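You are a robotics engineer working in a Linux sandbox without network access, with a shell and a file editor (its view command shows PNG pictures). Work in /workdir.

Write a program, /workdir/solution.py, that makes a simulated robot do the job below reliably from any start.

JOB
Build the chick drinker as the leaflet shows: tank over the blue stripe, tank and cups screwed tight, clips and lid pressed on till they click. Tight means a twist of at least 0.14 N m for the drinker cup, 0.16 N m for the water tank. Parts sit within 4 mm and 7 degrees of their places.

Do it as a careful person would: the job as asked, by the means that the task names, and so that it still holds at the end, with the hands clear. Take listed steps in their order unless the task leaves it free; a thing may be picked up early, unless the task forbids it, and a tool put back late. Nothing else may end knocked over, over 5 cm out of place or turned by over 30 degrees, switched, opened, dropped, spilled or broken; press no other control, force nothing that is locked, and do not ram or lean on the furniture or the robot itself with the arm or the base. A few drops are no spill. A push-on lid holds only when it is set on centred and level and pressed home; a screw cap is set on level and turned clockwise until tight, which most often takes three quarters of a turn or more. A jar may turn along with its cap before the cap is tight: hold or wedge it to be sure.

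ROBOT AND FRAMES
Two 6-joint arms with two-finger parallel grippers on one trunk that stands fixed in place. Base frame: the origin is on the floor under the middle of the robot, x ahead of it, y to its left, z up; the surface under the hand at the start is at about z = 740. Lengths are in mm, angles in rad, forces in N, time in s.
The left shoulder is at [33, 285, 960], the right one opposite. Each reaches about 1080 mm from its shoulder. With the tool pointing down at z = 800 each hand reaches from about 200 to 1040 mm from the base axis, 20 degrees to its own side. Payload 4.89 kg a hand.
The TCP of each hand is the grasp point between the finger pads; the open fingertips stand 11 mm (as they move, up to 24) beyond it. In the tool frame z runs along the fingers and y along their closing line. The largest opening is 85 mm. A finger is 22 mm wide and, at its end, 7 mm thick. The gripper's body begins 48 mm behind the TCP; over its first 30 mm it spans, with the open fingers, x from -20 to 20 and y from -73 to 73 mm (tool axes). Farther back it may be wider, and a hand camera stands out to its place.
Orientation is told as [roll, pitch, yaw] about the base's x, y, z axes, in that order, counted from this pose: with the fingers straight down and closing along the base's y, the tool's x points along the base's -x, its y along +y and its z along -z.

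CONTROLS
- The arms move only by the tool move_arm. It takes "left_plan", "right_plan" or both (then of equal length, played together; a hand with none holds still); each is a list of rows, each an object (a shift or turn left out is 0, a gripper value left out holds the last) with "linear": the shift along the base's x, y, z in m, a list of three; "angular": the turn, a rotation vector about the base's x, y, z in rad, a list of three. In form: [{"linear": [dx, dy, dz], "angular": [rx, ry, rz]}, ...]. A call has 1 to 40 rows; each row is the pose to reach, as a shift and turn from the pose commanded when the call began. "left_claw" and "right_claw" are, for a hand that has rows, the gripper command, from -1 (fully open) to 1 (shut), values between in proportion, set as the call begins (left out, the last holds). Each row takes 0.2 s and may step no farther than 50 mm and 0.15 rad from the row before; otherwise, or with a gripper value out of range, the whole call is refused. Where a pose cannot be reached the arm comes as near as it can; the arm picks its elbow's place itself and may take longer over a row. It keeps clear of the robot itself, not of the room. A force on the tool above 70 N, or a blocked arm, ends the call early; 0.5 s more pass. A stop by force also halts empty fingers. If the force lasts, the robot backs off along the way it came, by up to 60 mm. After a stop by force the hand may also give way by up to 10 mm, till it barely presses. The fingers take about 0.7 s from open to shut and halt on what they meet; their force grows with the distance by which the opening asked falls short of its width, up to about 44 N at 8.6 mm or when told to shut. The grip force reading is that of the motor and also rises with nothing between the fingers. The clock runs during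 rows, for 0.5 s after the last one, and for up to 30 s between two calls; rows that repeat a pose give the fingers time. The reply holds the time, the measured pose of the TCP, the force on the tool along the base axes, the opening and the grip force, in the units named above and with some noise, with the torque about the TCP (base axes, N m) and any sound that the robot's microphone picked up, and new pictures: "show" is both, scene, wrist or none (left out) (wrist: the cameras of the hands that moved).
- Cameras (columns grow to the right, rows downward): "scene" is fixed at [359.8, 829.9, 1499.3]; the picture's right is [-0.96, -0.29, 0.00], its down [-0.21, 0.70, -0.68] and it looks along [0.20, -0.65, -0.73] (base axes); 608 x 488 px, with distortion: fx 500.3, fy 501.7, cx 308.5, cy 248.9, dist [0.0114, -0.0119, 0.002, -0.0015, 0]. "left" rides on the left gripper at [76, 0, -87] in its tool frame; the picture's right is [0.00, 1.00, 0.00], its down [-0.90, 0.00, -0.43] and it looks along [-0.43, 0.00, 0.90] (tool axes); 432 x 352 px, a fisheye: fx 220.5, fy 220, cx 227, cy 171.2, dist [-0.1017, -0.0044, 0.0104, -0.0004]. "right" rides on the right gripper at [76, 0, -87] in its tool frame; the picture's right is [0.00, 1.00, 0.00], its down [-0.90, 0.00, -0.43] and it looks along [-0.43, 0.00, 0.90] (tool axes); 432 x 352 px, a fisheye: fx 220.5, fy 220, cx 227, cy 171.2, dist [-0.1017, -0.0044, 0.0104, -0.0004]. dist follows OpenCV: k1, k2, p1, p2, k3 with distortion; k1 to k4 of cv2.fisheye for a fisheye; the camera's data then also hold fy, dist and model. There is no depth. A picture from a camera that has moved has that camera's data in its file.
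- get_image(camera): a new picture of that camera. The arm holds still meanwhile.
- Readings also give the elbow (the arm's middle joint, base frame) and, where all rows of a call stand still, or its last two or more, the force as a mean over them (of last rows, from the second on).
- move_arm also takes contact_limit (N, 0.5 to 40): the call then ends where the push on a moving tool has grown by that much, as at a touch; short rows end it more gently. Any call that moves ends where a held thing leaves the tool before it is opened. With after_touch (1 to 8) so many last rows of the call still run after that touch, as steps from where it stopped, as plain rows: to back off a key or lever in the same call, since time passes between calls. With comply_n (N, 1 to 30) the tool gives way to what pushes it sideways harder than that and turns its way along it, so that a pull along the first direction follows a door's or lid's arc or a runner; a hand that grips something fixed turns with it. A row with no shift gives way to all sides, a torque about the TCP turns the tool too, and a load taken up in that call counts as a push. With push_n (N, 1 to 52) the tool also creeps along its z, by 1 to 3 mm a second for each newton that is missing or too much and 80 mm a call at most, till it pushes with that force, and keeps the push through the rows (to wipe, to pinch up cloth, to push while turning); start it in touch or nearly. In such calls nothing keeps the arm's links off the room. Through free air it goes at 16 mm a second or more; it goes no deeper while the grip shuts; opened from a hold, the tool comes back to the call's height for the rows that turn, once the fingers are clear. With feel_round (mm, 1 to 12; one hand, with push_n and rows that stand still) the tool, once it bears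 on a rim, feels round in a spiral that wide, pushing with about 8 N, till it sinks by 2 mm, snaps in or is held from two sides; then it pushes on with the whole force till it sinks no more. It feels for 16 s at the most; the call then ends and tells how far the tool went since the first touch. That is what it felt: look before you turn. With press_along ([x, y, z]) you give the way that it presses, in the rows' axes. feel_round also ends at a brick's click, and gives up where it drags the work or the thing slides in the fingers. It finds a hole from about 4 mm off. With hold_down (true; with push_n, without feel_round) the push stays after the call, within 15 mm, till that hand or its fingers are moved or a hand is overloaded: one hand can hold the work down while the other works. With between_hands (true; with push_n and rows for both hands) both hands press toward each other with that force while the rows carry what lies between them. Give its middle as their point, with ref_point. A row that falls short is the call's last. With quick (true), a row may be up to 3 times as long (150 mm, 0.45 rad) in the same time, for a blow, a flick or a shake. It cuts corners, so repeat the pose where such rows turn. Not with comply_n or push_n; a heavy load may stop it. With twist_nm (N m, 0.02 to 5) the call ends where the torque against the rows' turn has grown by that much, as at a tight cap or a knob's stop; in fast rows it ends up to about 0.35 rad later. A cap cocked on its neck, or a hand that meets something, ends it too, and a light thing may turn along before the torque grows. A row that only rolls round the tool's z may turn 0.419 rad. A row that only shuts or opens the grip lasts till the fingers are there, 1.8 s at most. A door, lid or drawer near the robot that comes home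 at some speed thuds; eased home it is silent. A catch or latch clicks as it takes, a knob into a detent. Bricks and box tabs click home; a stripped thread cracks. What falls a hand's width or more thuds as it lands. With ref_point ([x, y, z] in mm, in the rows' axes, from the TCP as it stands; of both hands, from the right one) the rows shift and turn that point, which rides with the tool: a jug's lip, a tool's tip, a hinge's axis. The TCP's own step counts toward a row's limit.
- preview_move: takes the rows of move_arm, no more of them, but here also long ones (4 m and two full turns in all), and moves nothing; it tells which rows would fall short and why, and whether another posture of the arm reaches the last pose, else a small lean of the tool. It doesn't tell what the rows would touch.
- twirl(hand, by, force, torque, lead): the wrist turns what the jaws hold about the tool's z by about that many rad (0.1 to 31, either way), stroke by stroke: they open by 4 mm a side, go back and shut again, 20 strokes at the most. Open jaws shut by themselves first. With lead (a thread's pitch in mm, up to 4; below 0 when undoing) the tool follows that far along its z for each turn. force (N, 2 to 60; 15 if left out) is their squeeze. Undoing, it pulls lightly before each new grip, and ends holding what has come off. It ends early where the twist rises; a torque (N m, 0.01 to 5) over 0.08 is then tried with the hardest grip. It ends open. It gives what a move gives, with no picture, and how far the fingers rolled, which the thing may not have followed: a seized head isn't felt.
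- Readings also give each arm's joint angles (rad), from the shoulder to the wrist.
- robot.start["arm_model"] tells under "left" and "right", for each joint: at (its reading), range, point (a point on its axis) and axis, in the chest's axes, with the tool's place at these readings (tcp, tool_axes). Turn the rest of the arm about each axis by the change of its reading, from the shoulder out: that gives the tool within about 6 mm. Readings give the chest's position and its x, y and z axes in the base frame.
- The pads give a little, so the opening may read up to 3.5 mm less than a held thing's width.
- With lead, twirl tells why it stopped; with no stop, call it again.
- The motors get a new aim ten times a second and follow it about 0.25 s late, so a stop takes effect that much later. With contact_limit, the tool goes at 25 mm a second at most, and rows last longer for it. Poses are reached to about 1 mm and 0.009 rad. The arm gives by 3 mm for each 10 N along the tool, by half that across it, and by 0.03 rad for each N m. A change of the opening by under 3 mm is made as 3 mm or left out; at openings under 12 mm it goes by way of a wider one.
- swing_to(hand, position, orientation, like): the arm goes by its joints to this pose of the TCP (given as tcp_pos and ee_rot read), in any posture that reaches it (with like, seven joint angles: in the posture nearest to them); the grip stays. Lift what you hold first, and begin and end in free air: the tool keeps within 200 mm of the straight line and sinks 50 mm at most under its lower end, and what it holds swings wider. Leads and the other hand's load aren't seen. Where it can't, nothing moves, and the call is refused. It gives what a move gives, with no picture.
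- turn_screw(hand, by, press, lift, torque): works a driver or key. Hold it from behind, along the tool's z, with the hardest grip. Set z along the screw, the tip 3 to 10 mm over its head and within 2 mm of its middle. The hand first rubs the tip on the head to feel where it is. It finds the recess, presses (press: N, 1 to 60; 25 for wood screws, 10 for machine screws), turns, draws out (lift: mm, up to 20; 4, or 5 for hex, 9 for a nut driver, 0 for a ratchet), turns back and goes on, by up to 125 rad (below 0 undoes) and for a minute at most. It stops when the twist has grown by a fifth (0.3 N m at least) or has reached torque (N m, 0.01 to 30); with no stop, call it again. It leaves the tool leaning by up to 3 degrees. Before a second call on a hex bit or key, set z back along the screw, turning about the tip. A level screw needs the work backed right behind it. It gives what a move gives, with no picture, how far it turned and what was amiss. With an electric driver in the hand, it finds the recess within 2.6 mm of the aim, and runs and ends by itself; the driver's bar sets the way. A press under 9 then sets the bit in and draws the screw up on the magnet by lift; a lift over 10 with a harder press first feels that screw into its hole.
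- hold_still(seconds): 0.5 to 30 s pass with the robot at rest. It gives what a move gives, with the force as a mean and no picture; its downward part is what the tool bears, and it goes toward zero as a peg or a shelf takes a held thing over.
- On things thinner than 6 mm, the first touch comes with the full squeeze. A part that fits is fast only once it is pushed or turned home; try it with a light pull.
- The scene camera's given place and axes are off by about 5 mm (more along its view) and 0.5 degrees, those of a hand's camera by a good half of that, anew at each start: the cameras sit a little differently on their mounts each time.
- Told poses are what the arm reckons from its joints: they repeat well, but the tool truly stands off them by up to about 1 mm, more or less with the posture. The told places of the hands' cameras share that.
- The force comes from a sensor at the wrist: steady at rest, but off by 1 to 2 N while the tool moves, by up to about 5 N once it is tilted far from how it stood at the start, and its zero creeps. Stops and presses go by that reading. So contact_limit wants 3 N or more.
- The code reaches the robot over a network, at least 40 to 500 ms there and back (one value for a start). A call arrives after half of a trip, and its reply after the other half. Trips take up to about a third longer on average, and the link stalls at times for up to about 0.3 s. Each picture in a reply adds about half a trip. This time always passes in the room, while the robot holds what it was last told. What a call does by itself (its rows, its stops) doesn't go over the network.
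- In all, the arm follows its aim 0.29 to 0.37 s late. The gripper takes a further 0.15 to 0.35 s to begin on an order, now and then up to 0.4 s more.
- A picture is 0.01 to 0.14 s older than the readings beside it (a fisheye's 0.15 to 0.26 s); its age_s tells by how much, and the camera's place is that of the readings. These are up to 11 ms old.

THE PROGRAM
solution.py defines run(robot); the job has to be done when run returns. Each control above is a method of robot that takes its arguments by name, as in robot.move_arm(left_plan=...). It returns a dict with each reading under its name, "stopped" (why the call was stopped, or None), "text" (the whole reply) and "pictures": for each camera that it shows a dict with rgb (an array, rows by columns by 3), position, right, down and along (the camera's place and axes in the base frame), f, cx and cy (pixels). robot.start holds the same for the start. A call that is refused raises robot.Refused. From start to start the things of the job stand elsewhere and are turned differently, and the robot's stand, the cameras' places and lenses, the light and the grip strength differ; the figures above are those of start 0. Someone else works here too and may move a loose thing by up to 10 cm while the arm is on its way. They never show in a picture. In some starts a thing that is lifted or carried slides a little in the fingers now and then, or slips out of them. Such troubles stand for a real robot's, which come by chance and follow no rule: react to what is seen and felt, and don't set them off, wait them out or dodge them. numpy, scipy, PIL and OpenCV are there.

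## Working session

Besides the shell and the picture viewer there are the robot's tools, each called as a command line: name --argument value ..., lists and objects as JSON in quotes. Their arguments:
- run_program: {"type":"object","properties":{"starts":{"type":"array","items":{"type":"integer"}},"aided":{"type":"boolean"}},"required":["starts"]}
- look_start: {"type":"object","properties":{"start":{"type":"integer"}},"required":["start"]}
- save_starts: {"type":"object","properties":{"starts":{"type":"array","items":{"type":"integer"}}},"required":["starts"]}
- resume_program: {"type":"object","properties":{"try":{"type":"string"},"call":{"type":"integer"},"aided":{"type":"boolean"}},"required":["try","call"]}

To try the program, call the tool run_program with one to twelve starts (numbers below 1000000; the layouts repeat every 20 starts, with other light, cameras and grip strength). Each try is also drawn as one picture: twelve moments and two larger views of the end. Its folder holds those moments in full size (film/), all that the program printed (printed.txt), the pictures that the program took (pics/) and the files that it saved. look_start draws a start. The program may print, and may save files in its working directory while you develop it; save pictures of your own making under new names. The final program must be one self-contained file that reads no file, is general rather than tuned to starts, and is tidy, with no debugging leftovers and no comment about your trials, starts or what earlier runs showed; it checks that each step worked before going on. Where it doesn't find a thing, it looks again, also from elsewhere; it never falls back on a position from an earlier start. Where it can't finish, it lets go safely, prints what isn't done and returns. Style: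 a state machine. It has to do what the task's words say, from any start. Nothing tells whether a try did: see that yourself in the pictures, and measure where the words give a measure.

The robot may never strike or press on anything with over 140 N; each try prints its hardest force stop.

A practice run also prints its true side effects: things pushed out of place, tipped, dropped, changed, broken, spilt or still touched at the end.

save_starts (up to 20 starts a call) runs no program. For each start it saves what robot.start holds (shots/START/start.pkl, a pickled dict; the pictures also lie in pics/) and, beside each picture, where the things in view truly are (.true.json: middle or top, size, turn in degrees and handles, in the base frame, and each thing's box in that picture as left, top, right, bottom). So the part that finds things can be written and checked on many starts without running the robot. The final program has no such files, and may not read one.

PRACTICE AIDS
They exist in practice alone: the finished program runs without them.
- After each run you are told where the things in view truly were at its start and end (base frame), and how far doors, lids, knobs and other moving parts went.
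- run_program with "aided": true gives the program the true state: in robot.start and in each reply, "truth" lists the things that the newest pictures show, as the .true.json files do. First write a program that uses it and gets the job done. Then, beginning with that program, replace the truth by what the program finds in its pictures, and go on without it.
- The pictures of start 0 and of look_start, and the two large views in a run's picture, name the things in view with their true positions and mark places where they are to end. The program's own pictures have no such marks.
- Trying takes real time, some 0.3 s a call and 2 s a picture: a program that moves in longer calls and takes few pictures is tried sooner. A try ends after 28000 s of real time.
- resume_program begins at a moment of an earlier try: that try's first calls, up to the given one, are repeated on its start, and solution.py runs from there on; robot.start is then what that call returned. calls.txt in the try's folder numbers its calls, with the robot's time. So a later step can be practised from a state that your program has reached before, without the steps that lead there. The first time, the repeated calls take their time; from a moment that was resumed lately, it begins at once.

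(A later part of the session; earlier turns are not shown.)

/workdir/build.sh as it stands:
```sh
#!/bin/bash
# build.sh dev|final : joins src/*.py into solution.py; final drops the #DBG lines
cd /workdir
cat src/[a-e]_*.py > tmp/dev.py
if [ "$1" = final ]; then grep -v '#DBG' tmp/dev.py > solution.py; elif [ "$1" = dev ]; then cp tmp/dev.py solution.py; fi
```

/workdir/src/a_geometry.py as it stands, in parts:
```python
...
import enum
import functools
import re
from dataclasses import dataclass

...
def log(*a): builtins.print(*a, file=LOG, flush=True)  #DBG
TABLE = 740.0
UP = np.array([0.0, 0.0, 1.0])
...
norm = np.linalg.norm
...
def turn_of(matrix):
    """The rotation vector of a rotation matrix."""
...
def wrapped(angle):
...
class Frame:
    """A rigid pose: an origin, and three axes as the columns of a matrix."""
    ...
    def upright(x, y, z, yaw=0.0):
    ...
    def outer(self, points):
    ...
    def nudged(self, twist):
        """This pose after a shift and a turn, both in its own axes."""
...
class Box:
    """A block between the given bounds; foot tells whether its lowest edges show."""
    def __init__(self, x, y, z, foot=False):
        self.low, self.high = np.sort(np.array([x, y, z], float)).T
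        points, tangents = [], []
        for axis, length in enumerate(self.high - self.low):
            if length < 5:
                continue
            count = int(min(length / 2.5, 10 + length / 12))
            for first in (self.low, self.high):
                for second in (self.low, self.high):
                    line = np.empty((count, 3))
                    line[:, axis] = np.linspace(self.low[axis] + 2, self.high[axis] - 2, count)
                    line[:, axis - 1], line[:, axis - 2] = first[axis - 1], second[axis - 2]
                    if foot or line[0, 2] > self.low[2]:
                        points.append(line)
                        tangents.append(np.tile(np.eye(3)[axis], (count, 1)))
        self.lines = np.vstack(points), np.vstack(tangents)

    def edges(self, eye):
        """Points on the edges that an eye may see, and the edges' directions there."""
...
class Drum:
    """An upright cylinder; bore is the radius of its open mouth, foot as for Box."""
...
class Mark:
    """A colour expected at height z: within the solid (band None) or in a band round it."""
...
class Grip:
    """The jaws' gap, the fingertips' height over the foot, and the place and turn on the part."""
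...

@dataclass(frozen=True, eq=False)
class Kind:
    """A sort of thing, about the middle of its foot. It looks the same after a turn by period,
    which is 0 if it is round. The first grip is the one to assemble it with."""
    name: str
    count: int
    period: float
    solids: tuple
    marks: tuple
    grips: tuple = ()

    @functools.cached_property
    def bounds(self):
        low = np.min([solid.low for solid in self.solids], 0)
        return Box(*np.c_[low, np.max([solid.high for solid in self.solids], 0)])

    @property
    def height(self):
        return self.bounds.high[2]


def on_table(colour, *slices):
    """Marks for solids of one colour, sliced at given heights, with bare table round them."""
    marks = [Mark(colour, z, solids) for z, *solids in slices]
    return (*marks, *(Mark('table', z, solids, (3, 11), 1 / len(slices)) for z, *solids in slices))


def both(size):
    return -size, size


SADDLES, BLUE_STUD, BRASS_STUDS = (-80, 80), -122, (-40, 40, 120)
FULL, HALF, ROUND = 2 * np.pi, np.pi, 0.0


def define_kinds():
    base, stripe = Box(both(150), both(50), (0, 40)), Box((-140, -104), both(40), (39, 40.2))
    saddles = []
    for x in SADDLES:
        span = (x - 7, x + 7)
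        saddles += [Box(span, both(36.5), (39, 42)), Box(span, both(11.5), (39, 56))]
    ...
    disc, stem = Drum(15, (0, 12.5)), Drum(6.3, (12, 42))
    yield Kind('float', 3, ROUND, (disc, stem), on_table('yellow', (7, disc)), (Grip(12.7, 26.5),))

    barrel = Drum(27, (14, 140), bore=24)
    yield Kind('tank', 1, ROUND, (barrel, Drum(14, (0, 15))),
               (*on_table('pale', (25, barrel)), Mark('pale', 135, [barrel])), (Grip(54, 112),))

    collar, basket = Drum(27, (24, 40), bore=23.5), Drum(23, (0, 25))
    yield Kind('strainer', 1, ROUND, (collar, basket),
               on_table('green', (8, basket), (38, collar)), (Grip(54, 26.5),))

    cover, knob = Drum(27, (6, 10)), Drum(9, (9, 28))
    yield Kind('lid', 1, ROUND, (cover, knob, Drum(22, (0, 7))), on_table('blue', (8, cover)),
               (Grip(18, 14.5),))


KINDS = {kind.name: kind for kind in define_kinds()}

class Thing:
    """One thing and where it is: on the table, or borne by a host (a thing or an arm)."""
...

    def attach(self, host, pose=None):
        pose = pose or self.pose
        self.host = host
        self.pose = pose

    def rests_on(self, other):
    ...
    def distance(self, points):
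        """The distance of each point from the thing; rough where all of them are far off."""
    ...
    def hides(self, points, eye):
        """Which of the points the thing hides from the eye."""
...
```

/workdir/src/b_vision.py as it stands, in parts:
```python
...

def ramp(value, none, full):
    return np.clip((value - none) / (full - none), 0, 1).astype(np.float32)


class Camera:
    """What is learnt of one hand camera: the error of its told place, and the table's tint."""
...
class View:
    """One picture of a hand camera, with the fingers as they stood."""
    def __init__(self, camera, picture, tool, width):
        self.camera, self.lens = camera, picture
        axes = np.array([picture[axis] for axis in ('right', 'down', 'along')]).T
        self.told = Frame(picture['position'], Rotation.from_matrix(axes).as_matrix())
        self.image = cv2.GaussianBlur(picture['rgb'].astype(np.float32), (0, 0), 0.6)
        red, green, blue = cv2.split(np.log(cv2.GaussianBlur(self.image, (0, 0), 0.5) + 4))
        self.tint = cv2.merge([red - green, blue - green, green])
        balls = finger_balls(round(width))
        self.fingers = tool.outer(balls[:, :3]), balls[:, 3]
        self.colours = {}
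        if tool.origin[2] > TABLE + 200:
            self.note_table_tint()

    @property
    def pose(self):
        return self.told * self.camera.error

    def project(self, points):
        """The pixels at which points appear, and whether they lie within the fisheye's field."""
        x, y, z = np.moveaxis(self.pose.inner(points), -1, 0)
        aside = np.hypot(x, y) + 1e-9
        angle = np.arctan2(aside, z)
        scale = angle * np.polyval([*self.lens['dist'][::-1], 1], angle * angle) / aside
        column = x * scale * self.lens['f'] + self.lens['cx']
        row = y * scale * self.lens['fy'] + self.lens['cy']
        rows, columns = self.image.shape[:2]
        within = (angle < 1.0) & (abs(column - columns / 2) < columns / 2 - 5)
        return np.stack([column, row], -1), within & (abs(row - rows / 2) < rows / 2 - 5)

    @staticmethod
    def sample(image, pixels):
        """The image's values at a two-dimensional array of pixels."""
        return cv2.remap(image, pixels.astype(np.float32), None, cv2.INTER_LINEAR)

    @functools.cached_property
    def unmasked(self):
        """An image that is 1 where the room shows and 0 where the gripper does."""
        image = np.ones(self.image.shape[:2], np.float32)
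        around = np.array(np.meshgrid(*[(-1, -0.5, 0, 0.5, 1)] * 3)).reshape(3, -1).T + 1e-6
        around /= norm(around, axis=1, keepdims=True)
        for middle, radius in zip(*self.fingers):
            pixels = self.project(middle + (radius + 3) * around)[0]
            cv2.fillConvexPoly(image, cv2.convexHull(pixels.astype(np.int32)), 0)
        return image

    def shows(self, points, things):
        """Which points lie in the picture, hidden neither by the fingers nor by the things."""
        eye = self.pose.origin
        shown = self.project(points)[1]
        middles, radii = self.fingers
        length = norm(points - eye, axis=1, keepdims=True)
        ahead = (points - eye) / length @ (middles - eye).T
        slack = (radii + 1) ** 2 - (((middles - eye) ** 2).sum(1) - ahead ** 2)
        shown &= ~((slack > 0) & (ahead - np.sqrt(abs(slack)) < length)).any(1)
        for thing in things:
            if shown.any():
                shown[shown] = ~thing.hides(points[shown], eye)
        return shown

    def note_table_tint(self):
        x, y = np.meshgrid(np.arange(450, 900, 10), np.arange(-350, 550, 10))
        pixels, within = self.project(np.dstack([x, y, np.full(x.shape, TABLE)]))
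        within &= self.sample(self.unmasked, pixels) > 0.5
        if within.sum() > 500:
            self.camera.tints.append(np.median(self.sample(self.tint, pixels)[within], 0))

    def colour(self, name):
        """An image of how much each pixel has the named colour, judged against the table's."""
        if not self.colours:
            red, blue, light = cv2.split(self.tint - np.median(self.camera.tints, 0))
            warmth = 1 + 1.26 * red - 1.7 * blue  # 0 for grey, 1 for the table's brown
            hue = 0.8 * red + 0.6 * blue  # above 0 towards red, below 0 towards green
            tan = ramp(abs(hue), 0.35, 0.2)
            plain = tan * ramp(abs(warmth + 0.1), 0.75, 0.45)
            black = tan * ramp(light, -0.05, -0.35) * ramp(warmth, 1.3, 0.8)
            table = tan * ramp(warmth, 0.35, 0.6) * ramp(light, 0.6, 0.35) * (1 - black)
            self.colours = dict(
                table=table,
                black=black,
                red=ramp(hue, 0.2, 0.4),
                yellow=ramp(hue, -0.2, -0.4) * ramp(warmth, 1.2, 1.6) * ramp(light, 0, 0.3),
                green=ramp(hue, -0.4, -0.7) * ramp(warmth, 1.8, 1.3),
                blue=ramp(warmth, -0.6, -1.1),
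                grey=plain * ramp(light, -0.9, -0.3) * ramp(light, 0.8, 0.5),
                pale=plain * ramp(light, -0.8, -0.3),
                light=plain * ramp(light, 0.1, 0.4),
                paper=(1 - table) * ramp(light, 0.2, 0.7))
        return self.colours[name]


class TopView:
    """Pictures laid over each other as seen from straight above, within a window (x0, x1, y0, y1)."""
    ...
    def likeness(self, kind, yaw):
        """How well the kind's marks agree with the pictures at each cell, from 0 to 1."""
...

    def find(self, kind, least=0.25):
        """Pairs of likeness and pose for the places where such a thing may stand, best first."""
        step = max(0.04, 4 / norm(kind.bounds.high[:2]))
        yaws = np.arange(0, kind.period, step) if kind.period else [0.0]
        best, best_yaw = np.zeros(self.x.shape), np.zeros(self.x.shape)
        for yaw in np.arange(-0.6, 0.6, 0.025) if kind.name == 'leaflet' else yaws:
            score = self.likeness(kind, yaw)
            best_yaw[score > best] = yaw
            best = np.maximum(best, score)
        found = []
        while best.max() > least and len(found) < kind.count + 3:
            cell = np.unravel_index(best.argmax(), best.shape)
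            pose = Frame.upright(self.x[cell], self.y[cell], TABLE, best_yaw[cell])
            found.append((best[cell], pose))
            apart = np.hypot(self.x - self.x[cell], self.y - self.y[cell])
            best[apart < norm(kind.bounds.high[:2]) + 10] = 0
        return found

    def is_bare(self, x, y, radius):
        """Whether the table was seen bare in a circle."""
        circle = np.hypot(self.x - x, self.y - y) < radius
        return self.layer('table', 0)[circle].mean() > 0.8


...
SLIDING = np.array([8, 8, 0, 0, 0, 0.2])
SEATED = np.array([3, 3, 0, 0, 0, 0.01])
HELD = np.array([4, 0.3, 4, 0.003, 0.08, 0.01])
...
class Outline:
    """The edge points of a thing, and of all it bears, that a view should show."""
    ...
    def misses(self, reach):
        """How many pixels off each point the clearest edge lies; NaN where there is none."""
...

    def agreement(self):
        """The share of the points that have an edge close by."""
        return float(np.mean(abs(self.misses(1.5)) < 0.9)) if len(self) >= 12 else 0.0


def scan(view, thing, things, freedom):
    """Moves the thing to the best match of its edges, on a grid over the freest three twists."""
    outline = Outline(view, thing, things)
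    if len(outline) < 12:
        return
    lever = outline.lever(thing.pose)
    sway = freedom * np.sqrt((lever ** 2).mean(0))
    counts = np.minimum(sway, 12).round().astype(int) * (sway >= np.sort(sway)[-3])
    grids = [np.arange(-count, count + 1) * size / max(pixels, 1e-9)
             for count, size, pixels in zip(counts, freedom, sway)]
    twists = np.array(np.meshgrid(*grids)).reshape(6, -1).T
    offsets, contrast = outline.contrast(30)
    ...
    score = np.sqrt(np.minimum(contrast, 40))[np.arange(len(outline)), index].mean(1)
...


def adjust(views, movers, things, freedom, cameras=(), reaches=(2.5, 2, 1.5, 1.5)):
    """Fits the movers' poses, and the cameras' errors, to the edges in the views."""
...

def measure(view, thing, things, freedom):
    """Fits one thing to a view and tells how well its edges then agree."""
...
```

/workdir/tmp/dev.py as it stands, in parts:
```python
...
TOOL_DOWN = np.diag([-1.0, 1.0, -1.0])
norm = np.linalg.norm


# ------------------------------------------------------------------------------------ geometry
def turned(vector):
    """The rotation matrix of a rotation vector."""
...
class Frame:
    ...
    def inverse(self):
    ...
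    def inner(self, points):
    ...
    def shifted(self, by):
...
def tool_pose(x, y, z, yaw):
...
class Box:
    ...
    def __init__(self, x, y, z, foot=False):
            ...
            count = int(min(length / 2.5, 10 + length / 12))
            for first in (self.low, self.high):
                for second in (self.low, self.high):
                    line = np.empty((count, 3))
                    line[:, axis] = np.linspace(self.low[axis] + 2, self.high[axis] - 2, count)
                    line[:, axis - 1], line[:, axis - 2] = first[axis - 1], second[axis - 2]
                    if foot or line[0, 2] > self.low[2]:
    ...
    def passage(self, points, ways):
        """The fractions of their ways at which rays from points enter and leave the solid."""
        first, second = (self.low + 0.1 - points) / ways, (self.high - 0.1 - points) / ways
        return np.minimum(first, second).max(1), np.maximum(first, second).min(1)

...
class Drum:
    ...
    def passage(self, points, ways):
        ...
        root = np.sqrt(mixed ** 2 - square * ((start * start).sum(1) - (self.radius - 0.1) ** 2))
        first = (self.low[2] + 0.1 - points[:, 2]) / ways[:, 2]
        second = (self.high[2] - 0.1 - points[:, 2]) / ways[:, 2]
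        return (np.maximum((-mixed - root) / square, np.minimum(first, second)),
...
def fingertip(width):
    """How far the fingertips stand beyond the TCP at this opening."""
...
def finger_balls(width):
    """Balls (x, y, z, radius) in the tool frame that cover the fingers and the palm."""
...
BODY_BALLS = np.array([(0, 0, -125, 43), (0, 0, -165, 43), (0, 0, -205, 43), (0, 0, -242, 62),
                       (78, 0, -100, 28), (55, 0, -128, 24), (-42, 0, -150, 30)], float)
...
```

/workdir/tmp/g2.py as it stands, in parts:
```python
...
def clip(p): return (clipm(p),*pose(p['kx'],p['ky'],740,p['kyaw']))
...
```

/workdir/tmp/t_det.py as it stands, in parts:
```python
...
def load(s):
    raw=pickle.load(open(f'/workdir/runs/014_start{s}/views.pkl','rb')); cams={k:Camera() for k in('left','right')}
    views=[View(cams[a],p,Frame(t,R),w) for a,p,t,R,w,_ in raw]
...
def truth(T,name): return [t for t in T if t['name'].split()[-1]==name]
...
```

View /workdir/tmp/c.png

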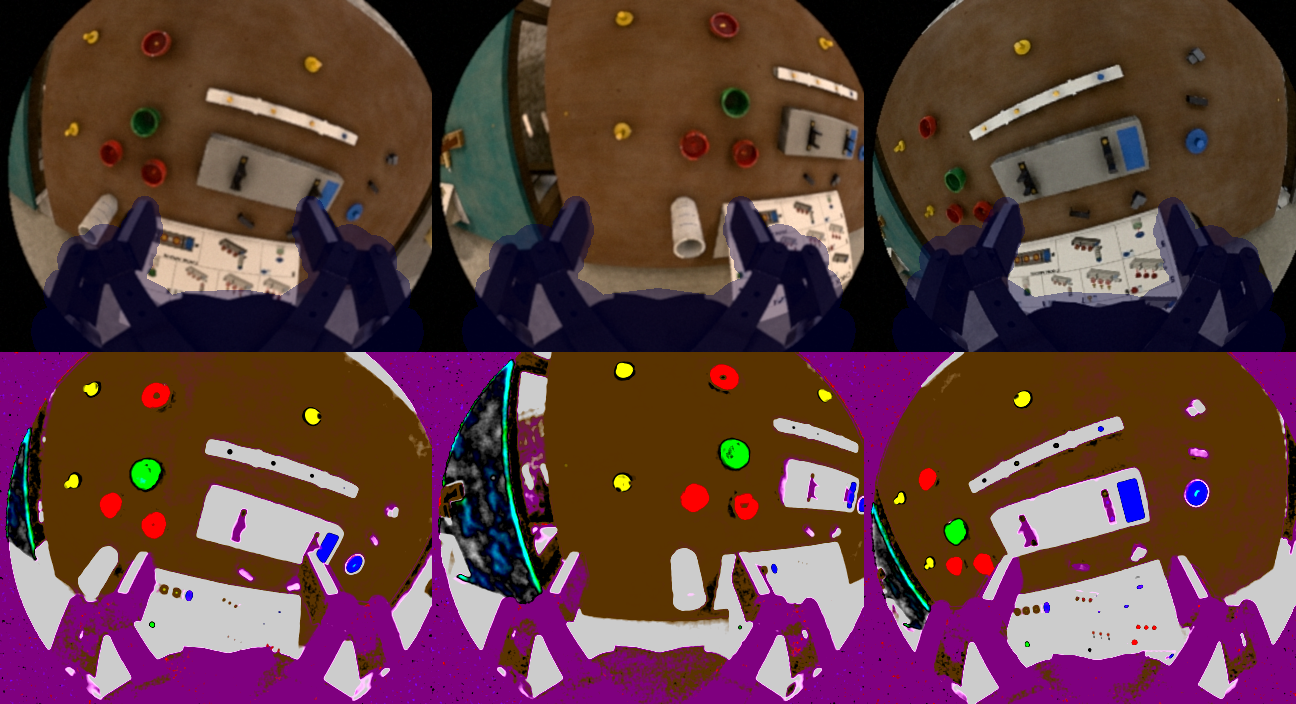

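```bash
cd /workdir && python - <<'E'
s=open('src/a_geometry.py').read()
a=s.index("@dataclass(frozen=True, eq=False)\nclass Kind"); b=s.index("KINDS = {")
s=s[:a]+'''@dataclass(frozen=True, eq=False)
class Kind:
    """A sort of thing, about the middle of its foot.

    It looks the same after a turn by period, which is 0 if it is round. The first mark has its
    main colour, the first grip is the one to assemble it with, and badges are coloured points
    that tell its ends apart.
    """
    name: str
    count: int
    period: float
    solids: tuple
    marks: tuple
    grips: tuple = ()
    badges: tuple = ()

    @functools.cached_property
    def bounds(self):
        low = np.min([solid.low for solid in self.solids], 0)
        return Box(*np.c_[low, np.max([solid.high for solid in self.solids], 0)])

    @property
    def radius(self):
        return norm(self.bounds.high[:2]) if self.period else self.bounds.high[0]


def on_table(colour, *slices):
    """Marks for solids of one colour, sliced at given heights, with bare table round them."""
    marks = [Mark(colour, z, solids) for z, *solids in slices]
    return (*marks, *(Mark('table', z, solids, (4, 13), 1 / len(slices)) for z, *solids in slices))


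def both(size):
    return -size, size


SADDLES, BLUE_STUD, BRASS_STUDS = (-80, 80), -122, (-40, 40, 120)
FULL, HALF, ROUND = 2 * np.pi, np.pi, 0.0


def define_kinds():
    """The kinds of things, in the order in which they are looked for."""
    base, stripe = Box(both(150), both(50), (0, 40)), Box((-140, -104), both(40), (39, 40.2))
    saddles = []
    for x in SADDLES:
        span = (x - 7, x + 7)
        saddles += [Box(span, both(36.5), (39, 42)), Box(span, both(11.5), (39, 56))]
        for side in (-1, 1):
            saddles += [Box(span, (11.5 * side, 18 * side), (40, 78)),
                        Drum(3.9, (41, 44), x, 28 * side)]
    yield Kind('stand', 1, FULL, (base, stripe, *saddles),
               (Mark('light', 40, [Box((-60, 60), both(45), (0, 40))]), Mark('blue', 40, [stripe]),
                Mark('table', 30, [base], (4, 16), 0.7)),
               badges=[('blue', (-122, y, 40.5)) for y in (-33, 33)])

    marks = [Mark('paper', 0, [Box((2, 40), both(210), (0, 1))]),
             Mark('table', 0, [Box((-18, -2), both(210), (0, 1))])]
    for side in (-1, 1):
        marks += [Mark('paper', 0, [Box((2, 25), (185 * side, 210 * side), (0, 1))], None, 0.6),
                  Mark('table', 0, [Box((-5, 15), (213 * side, 240 * side), (0, 1))], None, 0.6)]
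    slope = [Box((z / 2, 205), both(218), (z, z + 27)) for z in range(0, 270, 27)]
    yield Kind('leaflet', 1, FULL, slope, marks)

    bowl = Drum(25, (13, 38), bore=22.4, foot=True)
    yield Kind('cup', 3, ROUND, (bowl, Drum(11, (0, 14))), on_table('red', (16, bowl), (36, bowl)),
               [Grip(50, 20)])

    disc, stem = Drum(15, (0, 12.5)), Drum(6.3, (12, 42))
    yield Kind('float', 3, ROUND, (disc, stem), on_table('yellow', (7, disc)), [Grip(12.7, 26.5)])

    collar, basket = Drum(27, (24, 40), bore=23.5), Drum(23, (0, 25))
    yield Kind('strainer', 1, ROUND, (collar, basket),
               on_table('green', (8, basket), (38, collar)), [Grip(54, 26.5)])

    cover, knob = Drum(27, (6, 10)), Drum(9, (9, 28))
    yield Kind('lid', 1, ROUND, (cover, knob, Drum(22, (0, 7))), on_table('blue', (8, cover)),
               [Grip(18, 14.5)])

    tube = Box(both(160), both(11), (0, 22))
    studs = [Drum(5.9, (21, 30), BLUE_STUD), *(Drum(4.8, (21, 28), x) for x in BRASS_STUDS)]
    ribs = [Box((66.5 * end, 72.5 * end), (10 * side, 14 * side), (0, 22))
            for end in (-1, 1) for side in (-1, 1)]
    yield Kind('pipe', 1, FULL, (tube, *studs, *ribs), on_table('light', (20, tube)),
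               [Grip(22, 3.5)], [('blue', (BLUE_STUD, 0, 30.5))])

    barrel = Drum(27, (14, 140), bore=24)
    yield Kind('tank', 1, ROUND, (barrel, Drum(14, (0, 15))),
               (*on_table('pale', (25, barrel)), Mark('pale', 135, [barrel])), [Grip(54, 112)])

    bridge = Box(both(7), both(22.5), (15, 19), foot=True)
    legs = [Box(both(7), (18.5 * side, 22.5 * side), (0, 19)) for side in (-1, 1)]
    yield Kind('clip', 2, HALF, (bridge, *legs), on_table('black', (16, bridge)),
               [Grip(45, 5), Grip(14, 5, turn=HALF / 2)])

    head, spigot = Box((-2, 18), both(12), (0, 24)), Box((-18, -1), both(7.8), (4.2, 19.8), True)
    yield Kind('plug', 2, FULL, (head, spigot), on_table('grey', (14, head, spigot)),
               [Grip(24, 3, along=10), Grip(36, 4, turn=HALF / 2)])


'''+s[b:]
open('src/a_geometry.py','w').write(s)

s=open('src/b_vision.py').read()
s=s.replace("green=ramp(hue, -0.4, -0.7)","green=ramp(hue, -0.25, -0.55)")
s=s.replace('''    def note_table_tint(self):''','''    @functools.cached_property
    def rays(self):
        """The way that each pixel looks, in the camera's axes."""
        row, column = np.indices(self.image.shape[:2])
        x = (column - self.lens['cx']) / self.lens['f']
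        y = (row - self.lens['cy']) / self.lens['fy']
        aside, angles = np.hypot(x, y) + 1e-9, np.linspace(0, 1.5, 150)
        angle = np.interp(aside, self.bent(angles), angles)
        return np.dstack([x / aside * np.sin(angle), y / aside * np.sin(angle), np.cos(angle)])

    def silhouette(self, thing, things):
        """Masks of the thing's visible pixels and of a rim round them, and the share that shows."""
        inside, rim = np.zeros((2, *self.image.shape[:2]), bool)
        pixels, within = self.project(thing.pose.outer(thing.kind.bounds.corners))
        if within.mean() < 0.3:
            return inside, rim, 0.0
        (left, top), (right, bottom) = np.maximum(pixels.min(0) - 14, 0), pixels.max(0) + 14
        crop = np.s_[int(top):int(bottom), int(left):int(right)]
        rays = self.rays[crop]
        points, eye = self.pose.outer(1500 * rays.reshape(-1, 3)), self.pose.origin
        shape = thing.hides(points, eye).reshape(rays.shape[:2])
        clear = (self.unmasked[crop] > 0) & (rays[..., 2] > np.cos(FIELD))
        away = cv2.distanceTransform((~shape).astype(np.uint8), cv2.DIST_L2, 3)
        inside[crop], rim[crop] = shape & clear, (away > 1.2) & (away < 5) & clear
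        for other in things:
            if other is not thing and not other.kind.name == 'leaflet':
                covered = other.hides(points, eye).reshape(shape.shape)
                rim[crop] &= ~covered
                if norm(other.middle - eye) < norm(thing.middle - eye) or other.rests_on(thing):
                    inside[crop] &= ~covered
        return inside, rim, inside.sum() / max(1, shape.sum())

    def note_table_tint(self):''')
s=s.replace('''    def project(self, points):''','''    def bent(self, angle):
        """Where the fisheye shows a ray at this angle from its axis, in focal lengths."""
        return angle * np.polyval([*self.lens['dist'][::-1], 1], angle * angle)

    def project(self, points):''')
s=s.replace("scale = angle * np.polyval([*self.lens['dist'][::-1], 1], angle * angle) / aside","scale = self.bent(angle) / aside")
s=s.replace("(angle < 1.0)","(angle < FIELD)")
s=s.replace("def ramp(","FIELD = 1.0  # the greatest angle from its axis at which a hand camera sees\n\n\ndef ramp(")
a=s.index("    def find(self, kind"); b=s.index("    def is_bare")
s=s[:a]+'''    def find(self, kind):
        """The poses in which such a thing may stand, the likeliest first."""
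        yaws = [0.0]
        if kind.name == 'leaflet':
            yaws = np.arange(-0.5, 0.5, 0.02)
        elif kind.period:
            yaws = np.arange(0, kind.period, max(0.06, 4 / kind.radius))
        best, best_yaw = np.zeros((2, *self.x.shape))
        for yaw in yaws:
            score = self.likeness(kind, yaw)
            best_yaw[score > best] = yaw
            best = np.maximum(best, score)
        while best.max() > 0.12:
            cell = np.unravel_index(best.argmax(), best.shape)
            yield Frame.upright(self.x[cell], self.y[cell], TABLE, best_yaw[cell])
            best[np.hypot(self.x - self.x[cell], self.y - self.y[cell]) < kind.radius + 10] = 0

'''+s[b:]
a=s.index("def scan("); b=s.index("def adjust(")
s=s[:a]+'''def scan(views, thing, things, freedom):
    """Moves the thing to the best match of its edges, on a grid over the freest three twists."""
    outlines = [outline for view in views if len(outline := Outline(view, thing, things)) >= 12]
    if not outlines:
        return
    lever = np.vstack([outline.lever(thing.pose) for outline in outlines])
    contrast = np.vstack([outline.contrast(30)[1] for outline in outlines])
    sway = freedom * np.sqrt((lever ** 2).mean(0))
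    counts = np.minimum(sway, 10).round().astype(int) * (sway >= np.sort(sway)[-3])
    grids = [np.arange(-count, count + 1) * size / max(pixels, 1e-9)
             for count, size, pixels in zip(counts, freedom, sway)]
    twists = np.array(np.meshgrid(*grids)).reshape(6, -1).T
    index = np.clip(np.round((twists @ lever.T + 30.5) * 2), 0, contrast.shape[1] - 1).astype(int)
    score = np.sqrt(np.minimum(contrast, 40))[np.arange(len(lever)), index].mean(1)
    score -= 0.05 * ((twists / np.maximum(freedom, 1e-9)) ** 2).sum(1)
    thing.pose = thing.pose.nudged(twists[score.argmax()])


'''+s[b:]
a=s.index("def measure(")
s=s[:a]+'''def measure(views, thing, things, freedom):
    """Fits one thing to the views and tells how well its edges then agree with them."""
    freedom = freedom * (1, 1, 1, 1, 1, bool(thing.kind.period))
    scan(views, thing, things, freedom)
    adjust(views, [thing], things, freedom)
    hits = np.concatenate([Outline(view, thing, things).hits() for view in views])
    return hits.mean() if len(hits) >= 12 else 0.0


def presence(views, thing, things):
    """How clearly the thing's colour fills its silhouette and no more: at best 1, None if unseen."""
    scores, weights = [], []
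    for view in views:
        inside, rim, share = view.silhouette(thing, things)
        if share > 0.3 and rim.any():
            colour = view.colour(thing.kind.marks[0].colour)
            scores.append(colour[inside].mean() - colour[rim].mean())
            weights.append(share / norm(thing.middle - view.pose.origin) ** 4)
    return np.average(scores, weights=weights) if scores else None


def badges_match(views, thing, things):
    """Whether those of the thing's badges that should show have their colour in some view."""
    seen = []
    for colour, point in thing.kind.badges:
        point = thing.pose.outer(np.array([point], float))
        seen += [view.sample(view.colour(colour), view.project(point)[0][None]).item()
                 for view in views if view.shows(point, things).all()]
    return not seen or max(seen) > 0.3


class World:
    """The things as far as they are known."""
    AREA = (280, 1260, -520, 760)

    def __init__(self):
        self.things = []

    def all(self, name):
        return [thing for thing in self.things if thing.kind.name == name]

    def missing(self):
        return [kind for kind in KINDS.values() if len(self.all(kind.name)) < kind.count]

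    def rate(self, views, kind, pose):
        """A thing fitted to the views from about this pose, and how well it shows in them."""
        views = sorted(views, key=lambda view: norm(view.pose.origin - pose.origin))
        views = [view for view in views if view.project(pose.origin)[1]][:4]
        best = 0.0, None
        for turn in (0, HALF) if kind.period == FULL and views else (0,) * bool(views):
            thing = Thing(kind, pose * Frame.upright(0, 0, 0, turn))
            things = [*self.things, thing]
            edges, colour = measure(views, thing, things, SLIDING), presence(views, thing, things)
            log('      rate', thing, 'edges %.2f' % edges, 'colour %.2f' % (colour or 0), badges_match(views, thing, things))  #DBG
            if edges > 0.4 and (colour or 0) > 0.4 and badges_match(views, thing, things):
                best = max(best, (edges + colour, thing), key=lambda pair: pair[0])
        return best

    def discover(self, views, window=AREA):
        """Adds those of the missing things that the views show within the window."""
        top = TopView(views, window)
        for kind in self.missing():
            wanted = kind.count - len(self.all(kind.name))
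            poses = (pose for pose in top.find(kind) if self.is_vacant(pose.origin))
            if kind.name == 'leaflet':
                self.things += [Thing(kind, pose) for pose in itertools.islice(poses, 1)]
                continue
            rated = [self.rate(views, kind, pose) for pose in itertools.islice(poses, wanted + 2)]
            for _, thing in sorted(rated, key=lambda pair: -pair[0])[:wanted]:
                if thing and self.is_vacant(thing.pose.origin):
                    self.things.append(thing)
        return top

    def is_vacant(self, place):
        return all(thing.distance(place[None] + 12 * UP)[0] > 6 for thing in self.things)
'''
s=s.replace('''    def agreement(self):
        """The share of the points that have an edge close by."""
        return float(np.mean(abs(self.misses(1.5)) < 0.9)) if len(self) >= 12 else 0.0
''','''    def hits(self):
        """Which of the points have an edge close by."""
        return abs(self.misses(1.5)) < 0.9 if len(self) else np.zeros(0, bool)
''')
open('src/b_vision.py','w').write(s)
s=open('src/a_geometry.py').read()
s=s.replace("import functools\n","import functools\nimport itertools\n")
s=s.replace("        self.lines = np.vstack(points), np.vstack(tangents)\n","        self.lines = np.vstack(points), np.vstack(tangents)\n        self.corners = np.array(list(itertools.product(*zip(self.low, self.high))))\n")
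s=s.replace('''    def attach(self''','''    @property
    def middle(self):
        return self.pose.outer(UP * self.kind.bounds.high[2] / 2)

    def attach(self''')
open('src/a_geometry.py','w').write(s)
E
./build.sh; cat > tmp/t_det2.py <<'E'
from t_det import *
for s in (2,4,7,12,15,18):
    cams,views,T=load(s); t0=time.time(); w=World(); log('start',s)
    top=TopView(views,w.AREA)
    th=[Thing(KINDS[n],p) for n in('cup','float','lid','strainer') for p in itertools.islice(top.find(KINDS[n]),KINDS[n].count)]
    adjust(views,th,th,SLIDING,list(cams.values()),(6,4,3,2))
    e0=[(c.error.origin,turn_of(c.error.axes)*100) for c in cams.values()]
    w.discover(views); th=[t for t in w.things if t.kind.name!='leaflet']
    adjust(views,th,w.things,SLIDING,list(cams.values()))
    print('start',s,'missing',[k.name for k in w.missing()],'time',round(time.time()-t0,1),*e0[0],*[x for c in list(cams.values())[:1] for x in (c.error.origin,turn_of(c.error.axes)*100)])
    o=[]
    for t in w.things:
        p=t.pose if t.kind.name!='leaflet' else t.pose*Frame.upright(100,0,0,-np.pi/2)
        g=min(truth(T,t.kind.name),key=lambda g:np.hypot(*(p.origin[:2]-g['centre'][:2]))); d=p.origin[:2]-g['centre'][:2]
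        o.append(f"{t.kind.name[:4]}({d[0]:.1f},{d[1]:.1f}"+(f",{np.degrees(wrapped((p.yaw-np.radians(g['yaw']))*FULL/t.kind.period))*t.kind.period/FULL:.0f})" if t.kind.period else ')'))
    print('   ',*o)
E
python tmp/t_det2.py; grep rate tmp/log.txt | awk '{n=$2; sub(/<.*/,"",n); print n, $(NF-3), $(NF-1), $NF}' | sort | awk '{a[$1]=a[$1]" "$2"/"$3 ($4=="False"?"x":"")} END{for(k in a) print k, a[k]}'
```

```text
start 2 missing [] time 16.7 [ 0.75 -2.29 -3.01] [0.08 0.05 0.32] [ 0.23 -1.85 -3.34] [0.2  0.11 0.34]
    stan(0.4,-1.4,-0) leaf(4.4,0.0,1) cup(1.1,-1.6) cup(0.5,-2.9) cup(0.2,-2.2) floa(0.4,-1.9) floa(-0.2,-2.2) floa(-0.5,-2.2) stra(1.0,-2.5) lid(-0.2,-0.2) pipe(0.7,-0.7,0) tank(0.1,-1.2) clip(0.3,-1.7,-0) clip(0.1,-1.4,-2) plug(0.2,-0.9,-1) plug(-0.2,-1.2,-0)
start 4 missing [] time 17.1 [-2.8  -0.32 -1.96] [-0.63  0.4   0.1 ] [-3.57  1.93 -2.58] [-0.14  0.41  0.21]
    stan(0.0,-0.4,-0) leaf(4.0,2.5,1) cup(1.7,-1.3) cup(1.6,-0.4) cup(0.9,-1.5) floa(-1.0,-0.2) floa(-1.1,-0.3) floa(-1.9,-0.4) stra(-2.6,0.2) lid(0.3,0.5) pipe(-0.5,-0.6,0) tank(0.3,-0.1) clip(0.8,-0.7,1) clip(-0.1,-1.4,-3) plug(-0.1,0.4,-0) plug(0.1,-0.3,0)
start 7 missing [] time 17.1 [-1.88  1.63  2.09] [-0.43  0.38 -0.3 ] [-3.55  1.86  1.48] [-0.46  0.64 -0.14]
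    stan(0.5,-1.0,-0) leaf(5.9,-3.0,0) cup(2.0,-2.6) cup(2.1,-2.4) cup(1.8,-2.5) floa(0.4,-0.5) floa(0.5,-0.7) floa(0.2,-1.7) stra(1.1,-1.2) lid(1.3,-0.5) pipe(1.0,-1.2,-0) tank(4.0,-1.1) clip(0.9,-0.3,1) clip(0.2,-0.9,1) plug(0.8,-0.5,0) plug(0.5,-1.0,1)
start 12 missing [] time 17.6 [ 0.53  1.09 -5.67] [ 0.15  0.4  -0.42] [ 1.39  2.04 -5.35] [ 0.24  0.36 -0.37]
    stan(0.6,-0.6,-0) leaf(5.5,-1.0,-0) cup(2.8,-0.4) cup(2.0,-1.9) cup(2.0,-0.7) floa(-0.6,-0.5) floa(0.1,-1.1) floa(-0.3,-0.8) stra(0.4,-2.5) lid(0.4,0.2) pipe(1.0,-0.5,-0) tank(0.8,-2.0) clip(0.4,0.3,2) clip(0.2,-0.3,1) plug(0.5,-1.0,-0) plug(0.8,-0.0,1)
start 15 missing [] time 18.3 [ 1.73 -0.04 -0.55] [-0.16  0.28  0.67] [ 1.41  2.03 -1.5 ] [0.19 0.27 0.77]
    stan(-1.3,-0.5,0) leaf(0.8,-2.0,-0) cup(-0.4,-0.4) cup(-1.1,-1.0) cup(-0.6,-1.9) floa(-1.1,0.5) floa(-2.0,0.4) floa(-0.9,-0.0) stra(0.9,0.1) lid(-1.1,-0.7) pipe(-1.8,-0.4,0) tank(-0.9,-0.0) clip(-1.4,-0.4,-0) clip(-2.3,-0.5,-1) plug(-2.1,-1.0,0) plug(-1.8,-0.8,-1)
start 18 missing [] time 18.5 [ 0.9   1.33 -1.05] [-0.69  0.48 -0.07] [ 0.66  2.1  -1.82] [-0.66  0.49 -0.02]
    stan(-0.5,-1.2,-0) leaf(2.7,-0.5,-1) cup(-0.1,-0.8) cup(-0.4,-0.3) cup(0.8,-1.4) floa(-0.6,-0.7) floa(-1.2,-0.1) floa(-1.0,-0.6) stra(0.9,-1.0) lid(-0.2,-1.0) pipe(-0.8,-1.2,0) tank(-0.3,-0.3) clip(0.4,-0.5,1) clip(-0.4,-0.3,1) plug(-0.2,-1.1,0) plug(-0.6,-2.0,-3)
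clip  0.26/-0.01 0.27/0.28 0.30/0.45 0.32/0.35 0.33/0.34 0.36/0.35 0.36/0.38 0.36/0.40 0.40/0.35 0.42/-0.03 0.44/-0.11 0.49/0.24 0.61/0.66 0.63/0.81 0.63/0.84 0.64/0.81 0.65/0.85 0.66/0.86 0.67/0.64 0.67/0.89 0.69/0.78 0.69/0.79 0.69/0.82 0.71/0.79
stand  0.12/0.14x 0.14/0.08x 0.14/0.13x 0.15/0.10x 0.16/0.13 0.17/0.10 0.19/0.14 0.20/0.13x 0.20/0.20x 0.21/0.07x 0.22/0.20 0.24/0.06x 0.25/0.19x 0.26/0.07 0.27/0.18x 0.27/0.21x 0.28/0.06 0.29/0.20 0.31/0.21x 0.33/0.21 0.37/0.23 0.40/0.21x 0.58/0.71x 0.61/0.63x 0.61/0.70x 0.63/0.68x 0.64/0.67x 0.66/0.71 0.69/0.70 0.70/0.63 0.71/0.68 0.72/0.70x 0.73/0.67 0.83/0.70
pipe  0.30/0.14x 0.31/0.40x 0.32/0.14x 0.32/0.14x 0.33/0.14x 0.33/0.40x 0.39/0.13x 0.39/0.13 0.42/0.30x 0.42/0.42x 0.43/0.30 0.43/0.44x 0.44/0.22x 0.45/0.43x 0.45/0.45x 0.46/0.22x 0.47/0.37x 0.48/0.39x 0.48/0.40x 0.48/0.43x 0.49/0.37x 0.49/0.43x 0.51/0.30x 0.53/0.30x 0.70/0.91x 0.71/0.93x 0.72/0.86x 0.73/0.91x 0.73/0.91 0.73/0.93 0.75/0.86 0.75/0.89 0.76/0.89x 0.78/0.91 0.79/0.85x 0.83/0.85
strainer  0.42/0.73 0.45/0.90 0.49/0.90 0.50/0.88 0.53/0.86 0.64/0.88
tank  0.08/0.06 0.23/0.22 0.31/0.34 0.32/0.28 0.32/0.36 0.32/0.38 0.34/0.28 0.36/0.20 0.39/0.18 0.44/0.37 0.48/0.41 0.49/0.12 0.51/0.83 0.61/0.90 0.63/0.80 0.67/0.81 0.70/0.86 0.72/0.73
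lid  0.12/-0.14 0.13/0.07 0.14/-0.01 0.15/0.08 0.16/0.00 0.17/0.02 0.18/0.09 0.20/-0.04 0.20/0.12 0.23/0.30 0.33/0.00 0.38/0.00 0.71/0.96 0.85/0.88 0.86/0.95 0.89/0.98 0.91/0.99 0.94/0.98
cup  0.48/0.79 0.49/0.83 0.49/0.87 0.50/0.81 0.51/0.83 0.52/0.87 0.53/0.85 0.53/0.87 0.53/0.89 0.55/0.84 0.56/0.82 0.56/0.84 0.58/0.85 0.59/0.84 0.60/0.85 0.60/0.87 0.61/0.84 0.61/0.86
plug  0.16/-0.08 0.22/0.06 0.26/0.08 0.28/-0.07 0.29/-0.04 0.30/0.03 0.31/-0.02 0.34/-0.05 0.34/-0.06 0.34/0.05 0.34/0.60 0.35/0.05 0.36/-0.02 0.37/0.21 0.37/0.51 0.39/-0.00 0.39/0.01 0.39/0.48 0.39/0.67 0.41/0.18 0.42/0.62 0.42/0.63 0.43/0.39 0.44/-0.05 0.44/0.21 0.44/0.38 0.44/0.46 0.44/0.51 0.46/0.65 0.47/-0.09 0.47/0.52 0.48/0.08 0.49/0.17 0.49/0.56 0.50/0.65 0.60/0.54 0.68/0.83 0.70/0.57 0.74/0.82 0.74/0.86 0.75/0.71 0.75/0.72 0.76/0.73 0.78/0.88 0.79/0.76 0.81/0.69 0.81/0.87 0.83/0.82
float  0.10/-0.14 0.13/-0.11 0.18/-0.07 0.19/0.01 0.19/0.40 0.21/0.04 0.22/0.00 0.23/0.06 0.25/0.20 0.31/0.34 0.32/-0.02 0.37/0.38 0.74/0.88 0.76/0.82 0.77/0.87 0.77/0.89 0.78/0.85 0.79/0.96 0.80/0.89 0.81/0.83 0.81/0.84 0.81/0.86 0.81/0.88 0.81/0.91 0.82/0.84 0.82/0.84 0.84/0.89 0.86/0.81 0.91/0.88 0.97/0.84
```

```bash
cd /workdir && python - <<'E'
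s=open('src/b_vision.py').read()
a=s.index("    def rate(self")
s=s[:a]+'''    def is_vacant(self, place, but=None):
        others = [thing for thing in self.things if not thing.rests_on(but)]
        return all(thing.distance(place[None] + 12 * UP)[0] > 6 for thing in others)

    def rate(self, views, thing, pose):
        """Fits the thing to the views from about this pose; gives a score and the fitted pose."""
        views = sorted(views, key=lambda view: norm(view.pose.origin - pose.origin))
        views = [view for view in views if view.project(pose.origin)[1]][:4]
        things = [thing, *(other for other in self.things if other is not thing)]
        before, results = thing.pose, [(0.0, pose)]
        for turn in (0, HALF) if thing.kind.period == FULL else (0,):
            thing.pose = pose * Frame.upright(0, 0, 0, turn)
            if views:
                score = measure(views, thing, things, SLIDING) + presence(views, thing, things)
                results.append((score * badges_match(views, thing, things), thing.pose))
                log('      rate', thing, '%.2f %.2f' % (score, results[-1][0]))  #DBG
        thing.pose = before
        return max(results, key=first)

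    def discover(self, views, window=AREA):
        """Adds those of the missing things that the views show within the window."""
        top = TopView(views, window)
        for kind in self.missing():
            wanted = kind.count - len(self.all(kind.name))
            poses = (pose for pose in top.find(kind) if self.is_vacant(pose.origin))
            if kind.name == 'leaflet':
                self.things += [Thing(kind, pose) for pose in itertools.islice(poses, 1)]
                continue
            rated = [self.rate(views, Thing(kind, pose), pose)
                     for pose in itertools.islice(poses, wanted + 3)]
            for score, pose in sorted(rated, key=first, reverse=True)[:wanted]:
                if score > self.CONVINCING and self.is_vacant(pose.origin):
                    self.things.append(Thing(kind, pose))
        return top

    def locate(self, views, thing):
        """Measures a thing on the table anew, also if it was moved; tells whether it was seen."""
        rated = [self.rate(views, thing, thing.pose)]
        if rated[0][0] < self.CONVINCING + 0.3:
            top = TopView(views, window_round(thing.pose.origin, 150 + thing.kind.radius))
            poses = (pose for pose in top.find(thing.kind) if self.is_vacant(pose.origin, thing))
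            rated += [self.rate(views, thing, pose) for pose in itertools.islice(poses, 3)]
        score, pose = max(rated, key=first)
        if score > self.CONVINCING:
            thing.pose = pose
        return score > self.CONVINCING

    def review(self, view):
        """Follows or forgets the loose parts in whose place the view shows bare table."""
        for thing in [thing for thing in self.things if thing.kind.grips and not thing.host]:
            if norm(thing.middle - view.pose.origin) < 450:
                inside, _, share = view.silhouette(thing, self.things)
                if share > 0.7 and view.colour('table')[inside].mean() > 0.65:
                    log('   gone', thing)  #DBG
                    if not self.locate([view], thing):
                        self.forget(thing)

    def forget(self, thing):
        self.things.remove(thing)
        self.last_seen = thing.pose.origin
'''
s=s.replace('''    AREA = (280, 1260, -520, 760)

    def __init__(self):
        self.things = []
''','''    AREA = (280, 1260, -520, 760)
    CONVINCING = 1.05  # the least sum of agreeing edges and colour, each a share up to 1

    def __init__(self):
        self.things = []
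        self.last_seen = None  # where a thing was that has gone missing since
''')
s=s.replace('''class World:''','''def window_round(place, size):
    return place[0] - size, place[0] + size, place[1] - size, place[1] + size


class World:''')
s=s.replace("at best 1, None if unseen.","at best 1.").replace("if scores else None","if scores else 0.0")
open('src/b_vision.py','w').write(s)
s=open('src/a_geometry.py').read()
s=s.replace("import itertools\n","import itertools\nimport operator\n").replace("norm = np.linalg.norm\n","norm = np.linalg.norm\nfirst = operator.itemgetter(0)\n")
s=s.replace("for first in (self.low, self.high):\n                for second in (self.low, self.high):","for one in (self.low, self.high):\n                for other in (self.low, self.high):").replace("first[axis - 1], second[axis - 2]","one[axis - 1], other[axis - 2]")
s=s.replace("first, second = (self.low + 0.1 - points) / ways, (self.high - 0.1 - points) / ways\n        return np.minimum(first, second).max(1), np.maximum(first, second).min(1)","low, high = (self.low + 0.1 - points) / ways, (self.high - 0.1 - points) / ways\n        return np.minimum(low, high).max(1), np.maximum(low, high).min(1)")
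s=s.replace("        first = (self.low[2]","        low = (self.low[2]").replace("        second = (self.high[2]","        high = (self.high[2]").replace("np.minimum(first, second)","np.minimum(low, high)").replace("np.maximum(first, second)","np.maximum(low, high)")
s=s.replace('''    @property
    def radius(self):''','''    @functools.cached_property
    def hull(self):
        """A grid of points that fills the bounds."""
        spans = zip(self.bounds.low, self.bounds.high)
        lines = [np.linspace(low, high, int((high - low) / 25) + 2) for low, high in spans]
        return np.array(list(itertools.product(*lines)))

    @property
    def turns(self):
        """The turns about its upright after which it looks the same."""
        return np.arange(0, FULL - 0.01, self.period or FULL / 24)

    @property
    def radius(self):''')
open('src/a_geometry.py','w').write(s)
E
cat > src/c_arm.py <<'E'


# ------------------------------------------------------------------------------------ the arms

class Trouble(Exception):
    """A step did not go as it should."""


class Arm:
    """One arm with its gripper and camera. Every move is reckoned from the measured pose."""
    OPEN = 85.3
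    REACH = 808  # from the shoulder to the first wrist joint, a little short of stretched out

    def __init__(self, robot, side, sounds):
        self.robot, self.side, self.sounds = robot, side, sounds
        self.sign = 1 if side == 'left' else -1
        self.shoulder = np.add(robot.start['chest position'], (60, 420 * self.sign, 0))
        self.camera = Camera()
        self.load = None
        self.read(robot.start)

    def read(self, reply):
        axes = Rotation.from_euler('xyz', reply[f'{self.side}_ee_rot']).as_matrix() @ TOOL_DOWN
        self.pose = Frame(reply[f'{self.side}_tcp_pos'], axes)
        self.width = reply[f'{self.side}_gripper_width']
        self.force = np.array(reply[f'{self.side}_wrist_force'])

    def call(self, control, **arguments):
        try:
            reply = getattr(self.robot, control)(**arguments)
        except self.robot.Refused as refusal:
            raise Trouble(f'{control} was refused: {refusal}') from refusal
        self.read(reply)
        for heard in re.findall(r'^heard: (.*)$', reply['text'], re.MULTILINE):
            self.sounds += re.findall(r'snap|click|pop|thud|crack', heard)
        extra = [l[:90] for l in reply['text'].split('\n') if not l.startswith(('left_', 'right_', 'chest', 'clock', 'left joints', 'right joints', 'stopped in row', 'stops so far', 'truth'))]  #DBG
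        Arm.calls = getattr(Arm, 'calls', 0) + 1  #DBG
        log('    #%d %.0fs %s' % (Arm.calls, reply['clock'], self.side[0]), self.pose, 'w%.1f' % self.width, 'F', self.force, 'T', np.array(reply[self.side + '_wrist_torque']), {k: v for k, v in arguments.items() if 'plan' not in k and 'claw' not in k and k != 'hand'} or '', (reply['stopped'] or '')[:75], *extra)  #DBG
        return reply

    def heading(self, tool):
        """The direction in which the arm points when the tool has this pose."""
        x, y, _ = tool.outer(-242.2 * UP) - self.shoulder
        return np.arctan2(y, x) + self.sign * np.arcsin(min(1.0, 134 / np.hypot(x, y)))

    def roll(self, tool):
        """The last joint's angle, near enough."""
        return wrapped(tool.yaw - self.heading(tool))

    def limb(self, tool):
        """How much reach is to spare at this pose, and balls that cover wrist and forearm."""
        ahead, aside, _ = Frame.upright(0, 0, 0, self.heading(tool)).axes.T
        axis = np.cross(tool.axes[:, 2], aside)
        wrist = tool.outer(-242.2 * UP) - 100 * axis / norm(axis)
        end = wrist + 127 * self.sign * aside
        out, up = (end - self.shoulder) @ ahead, (end - self.shoulder) @ UP
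        length = np.hypot(out, up)
        cosine = (length ** 2 + 425 ** 2 - 392 ** 2) / (2 * 425 * length)
        rise = np.arctan2(up, out) + np.arccos(np.clip(cosine, -1, 1))
        elbow = self.shoulder + 425 * (np.cos(rise) * ahead + np.sin(rise) * UP)
        balls = np.c_[[wrist, (wrist + end) / 2, *np.linspace(end, elbow, 7)], [62, 48, 62] + [52] * 6]
        return min(self.REACH - length, out - 150, 200 * (2.95 - abs(self.roll(tool)))), balls

    def sweep(self, start, goal, step):
        """Poses from start to goal, that keep the last joint within its range."""
        ends = []
        for tool in (start, goal):
            yaw = self.heading(tool) + self.roll(tool)
            lean = turn_of(tool_pose(0, 0, 0, yaw).axes.T @ tool.axes)
            ends.append(np.array([*tool.origin, yaw, *lean]))
        change = ends[1] - ends[0]
        count = int(max(norm(change[:3]) / step, norm(change[3:]) / 0.135)) + 1
        return [tool_pose(*state[:4]) * Frame(axes=turned(state[4:]))
                for state in np.linspace(*ends, count + 1)[1:]]

    def play(self, start, poses, width=None, **options):
        rows = [{'linear': list((pose.origin - start.origin) / 1000),
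                 'angular': list(turn_of(pose.axes @ start.axes.T))} for pose in poses]
        if width is not None:
            options[f'{self.side}_claw'] = float(np.clip(1 - 2 * width / self.OPEN, -1, 1))
        return self.call('move_arm', **{f'{self.side}_plan': rows}, **options)

    def move(self, goal, step=45, rest=0, width=None):
        """Goes to the goal through free air."""
        start, poses = self.pose, self.sweep(self.pose, goal, step)
        parts = -(-len(poses) // 21)
        for part in np.array_split(np.array(poses), parts):
            resting = [goal] * rest * (part[-1] is poses[-1])
            reply = self.play(start, [*part, *resting], width)
            start = part[-1]
            self.check_load()
            if reply['stopped']:
                raise Trouble(f'the {self.side} arm was stopped: {reply["stopped"]}')
        if norm(self.pose.origin - goal.origin) > 20:
            raise Trouble(f'the {self.side} arm fell short')

    def settle(self, goal, width=None):
        """Goes to the goal and takes out what error is left."""
        self.move(goal, 25, 1, width)
        if norm(self.pose.origin - goal.origin) > 0.3:
            self.move(goal, 25, 1)

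    def feel(self, shift, limit, step=2.5):
        """Shifts the tool slowly till it meets this force; tells whether it did."""
        count = min(38, int(norm(shift) / step) + 1)
        poses = [self.pose.shifted(shift * share) for share in np.linspace(0, 1, count + 1)[1:]]
        touched = self.play(self.pose, poses, contact_limit=limit)['stopped']
        self.check_load()
        return bool(touched)

    def nudge(self, shift):
        """Shifts the tool's aim a little, whatever it presses on."""
        self.play(self.pose, [self.pose.shifted(shift)] * 2)

    def set_jaws(self, width):
        self.play(self.pose, [self.pose], width)

    def check_load(self):
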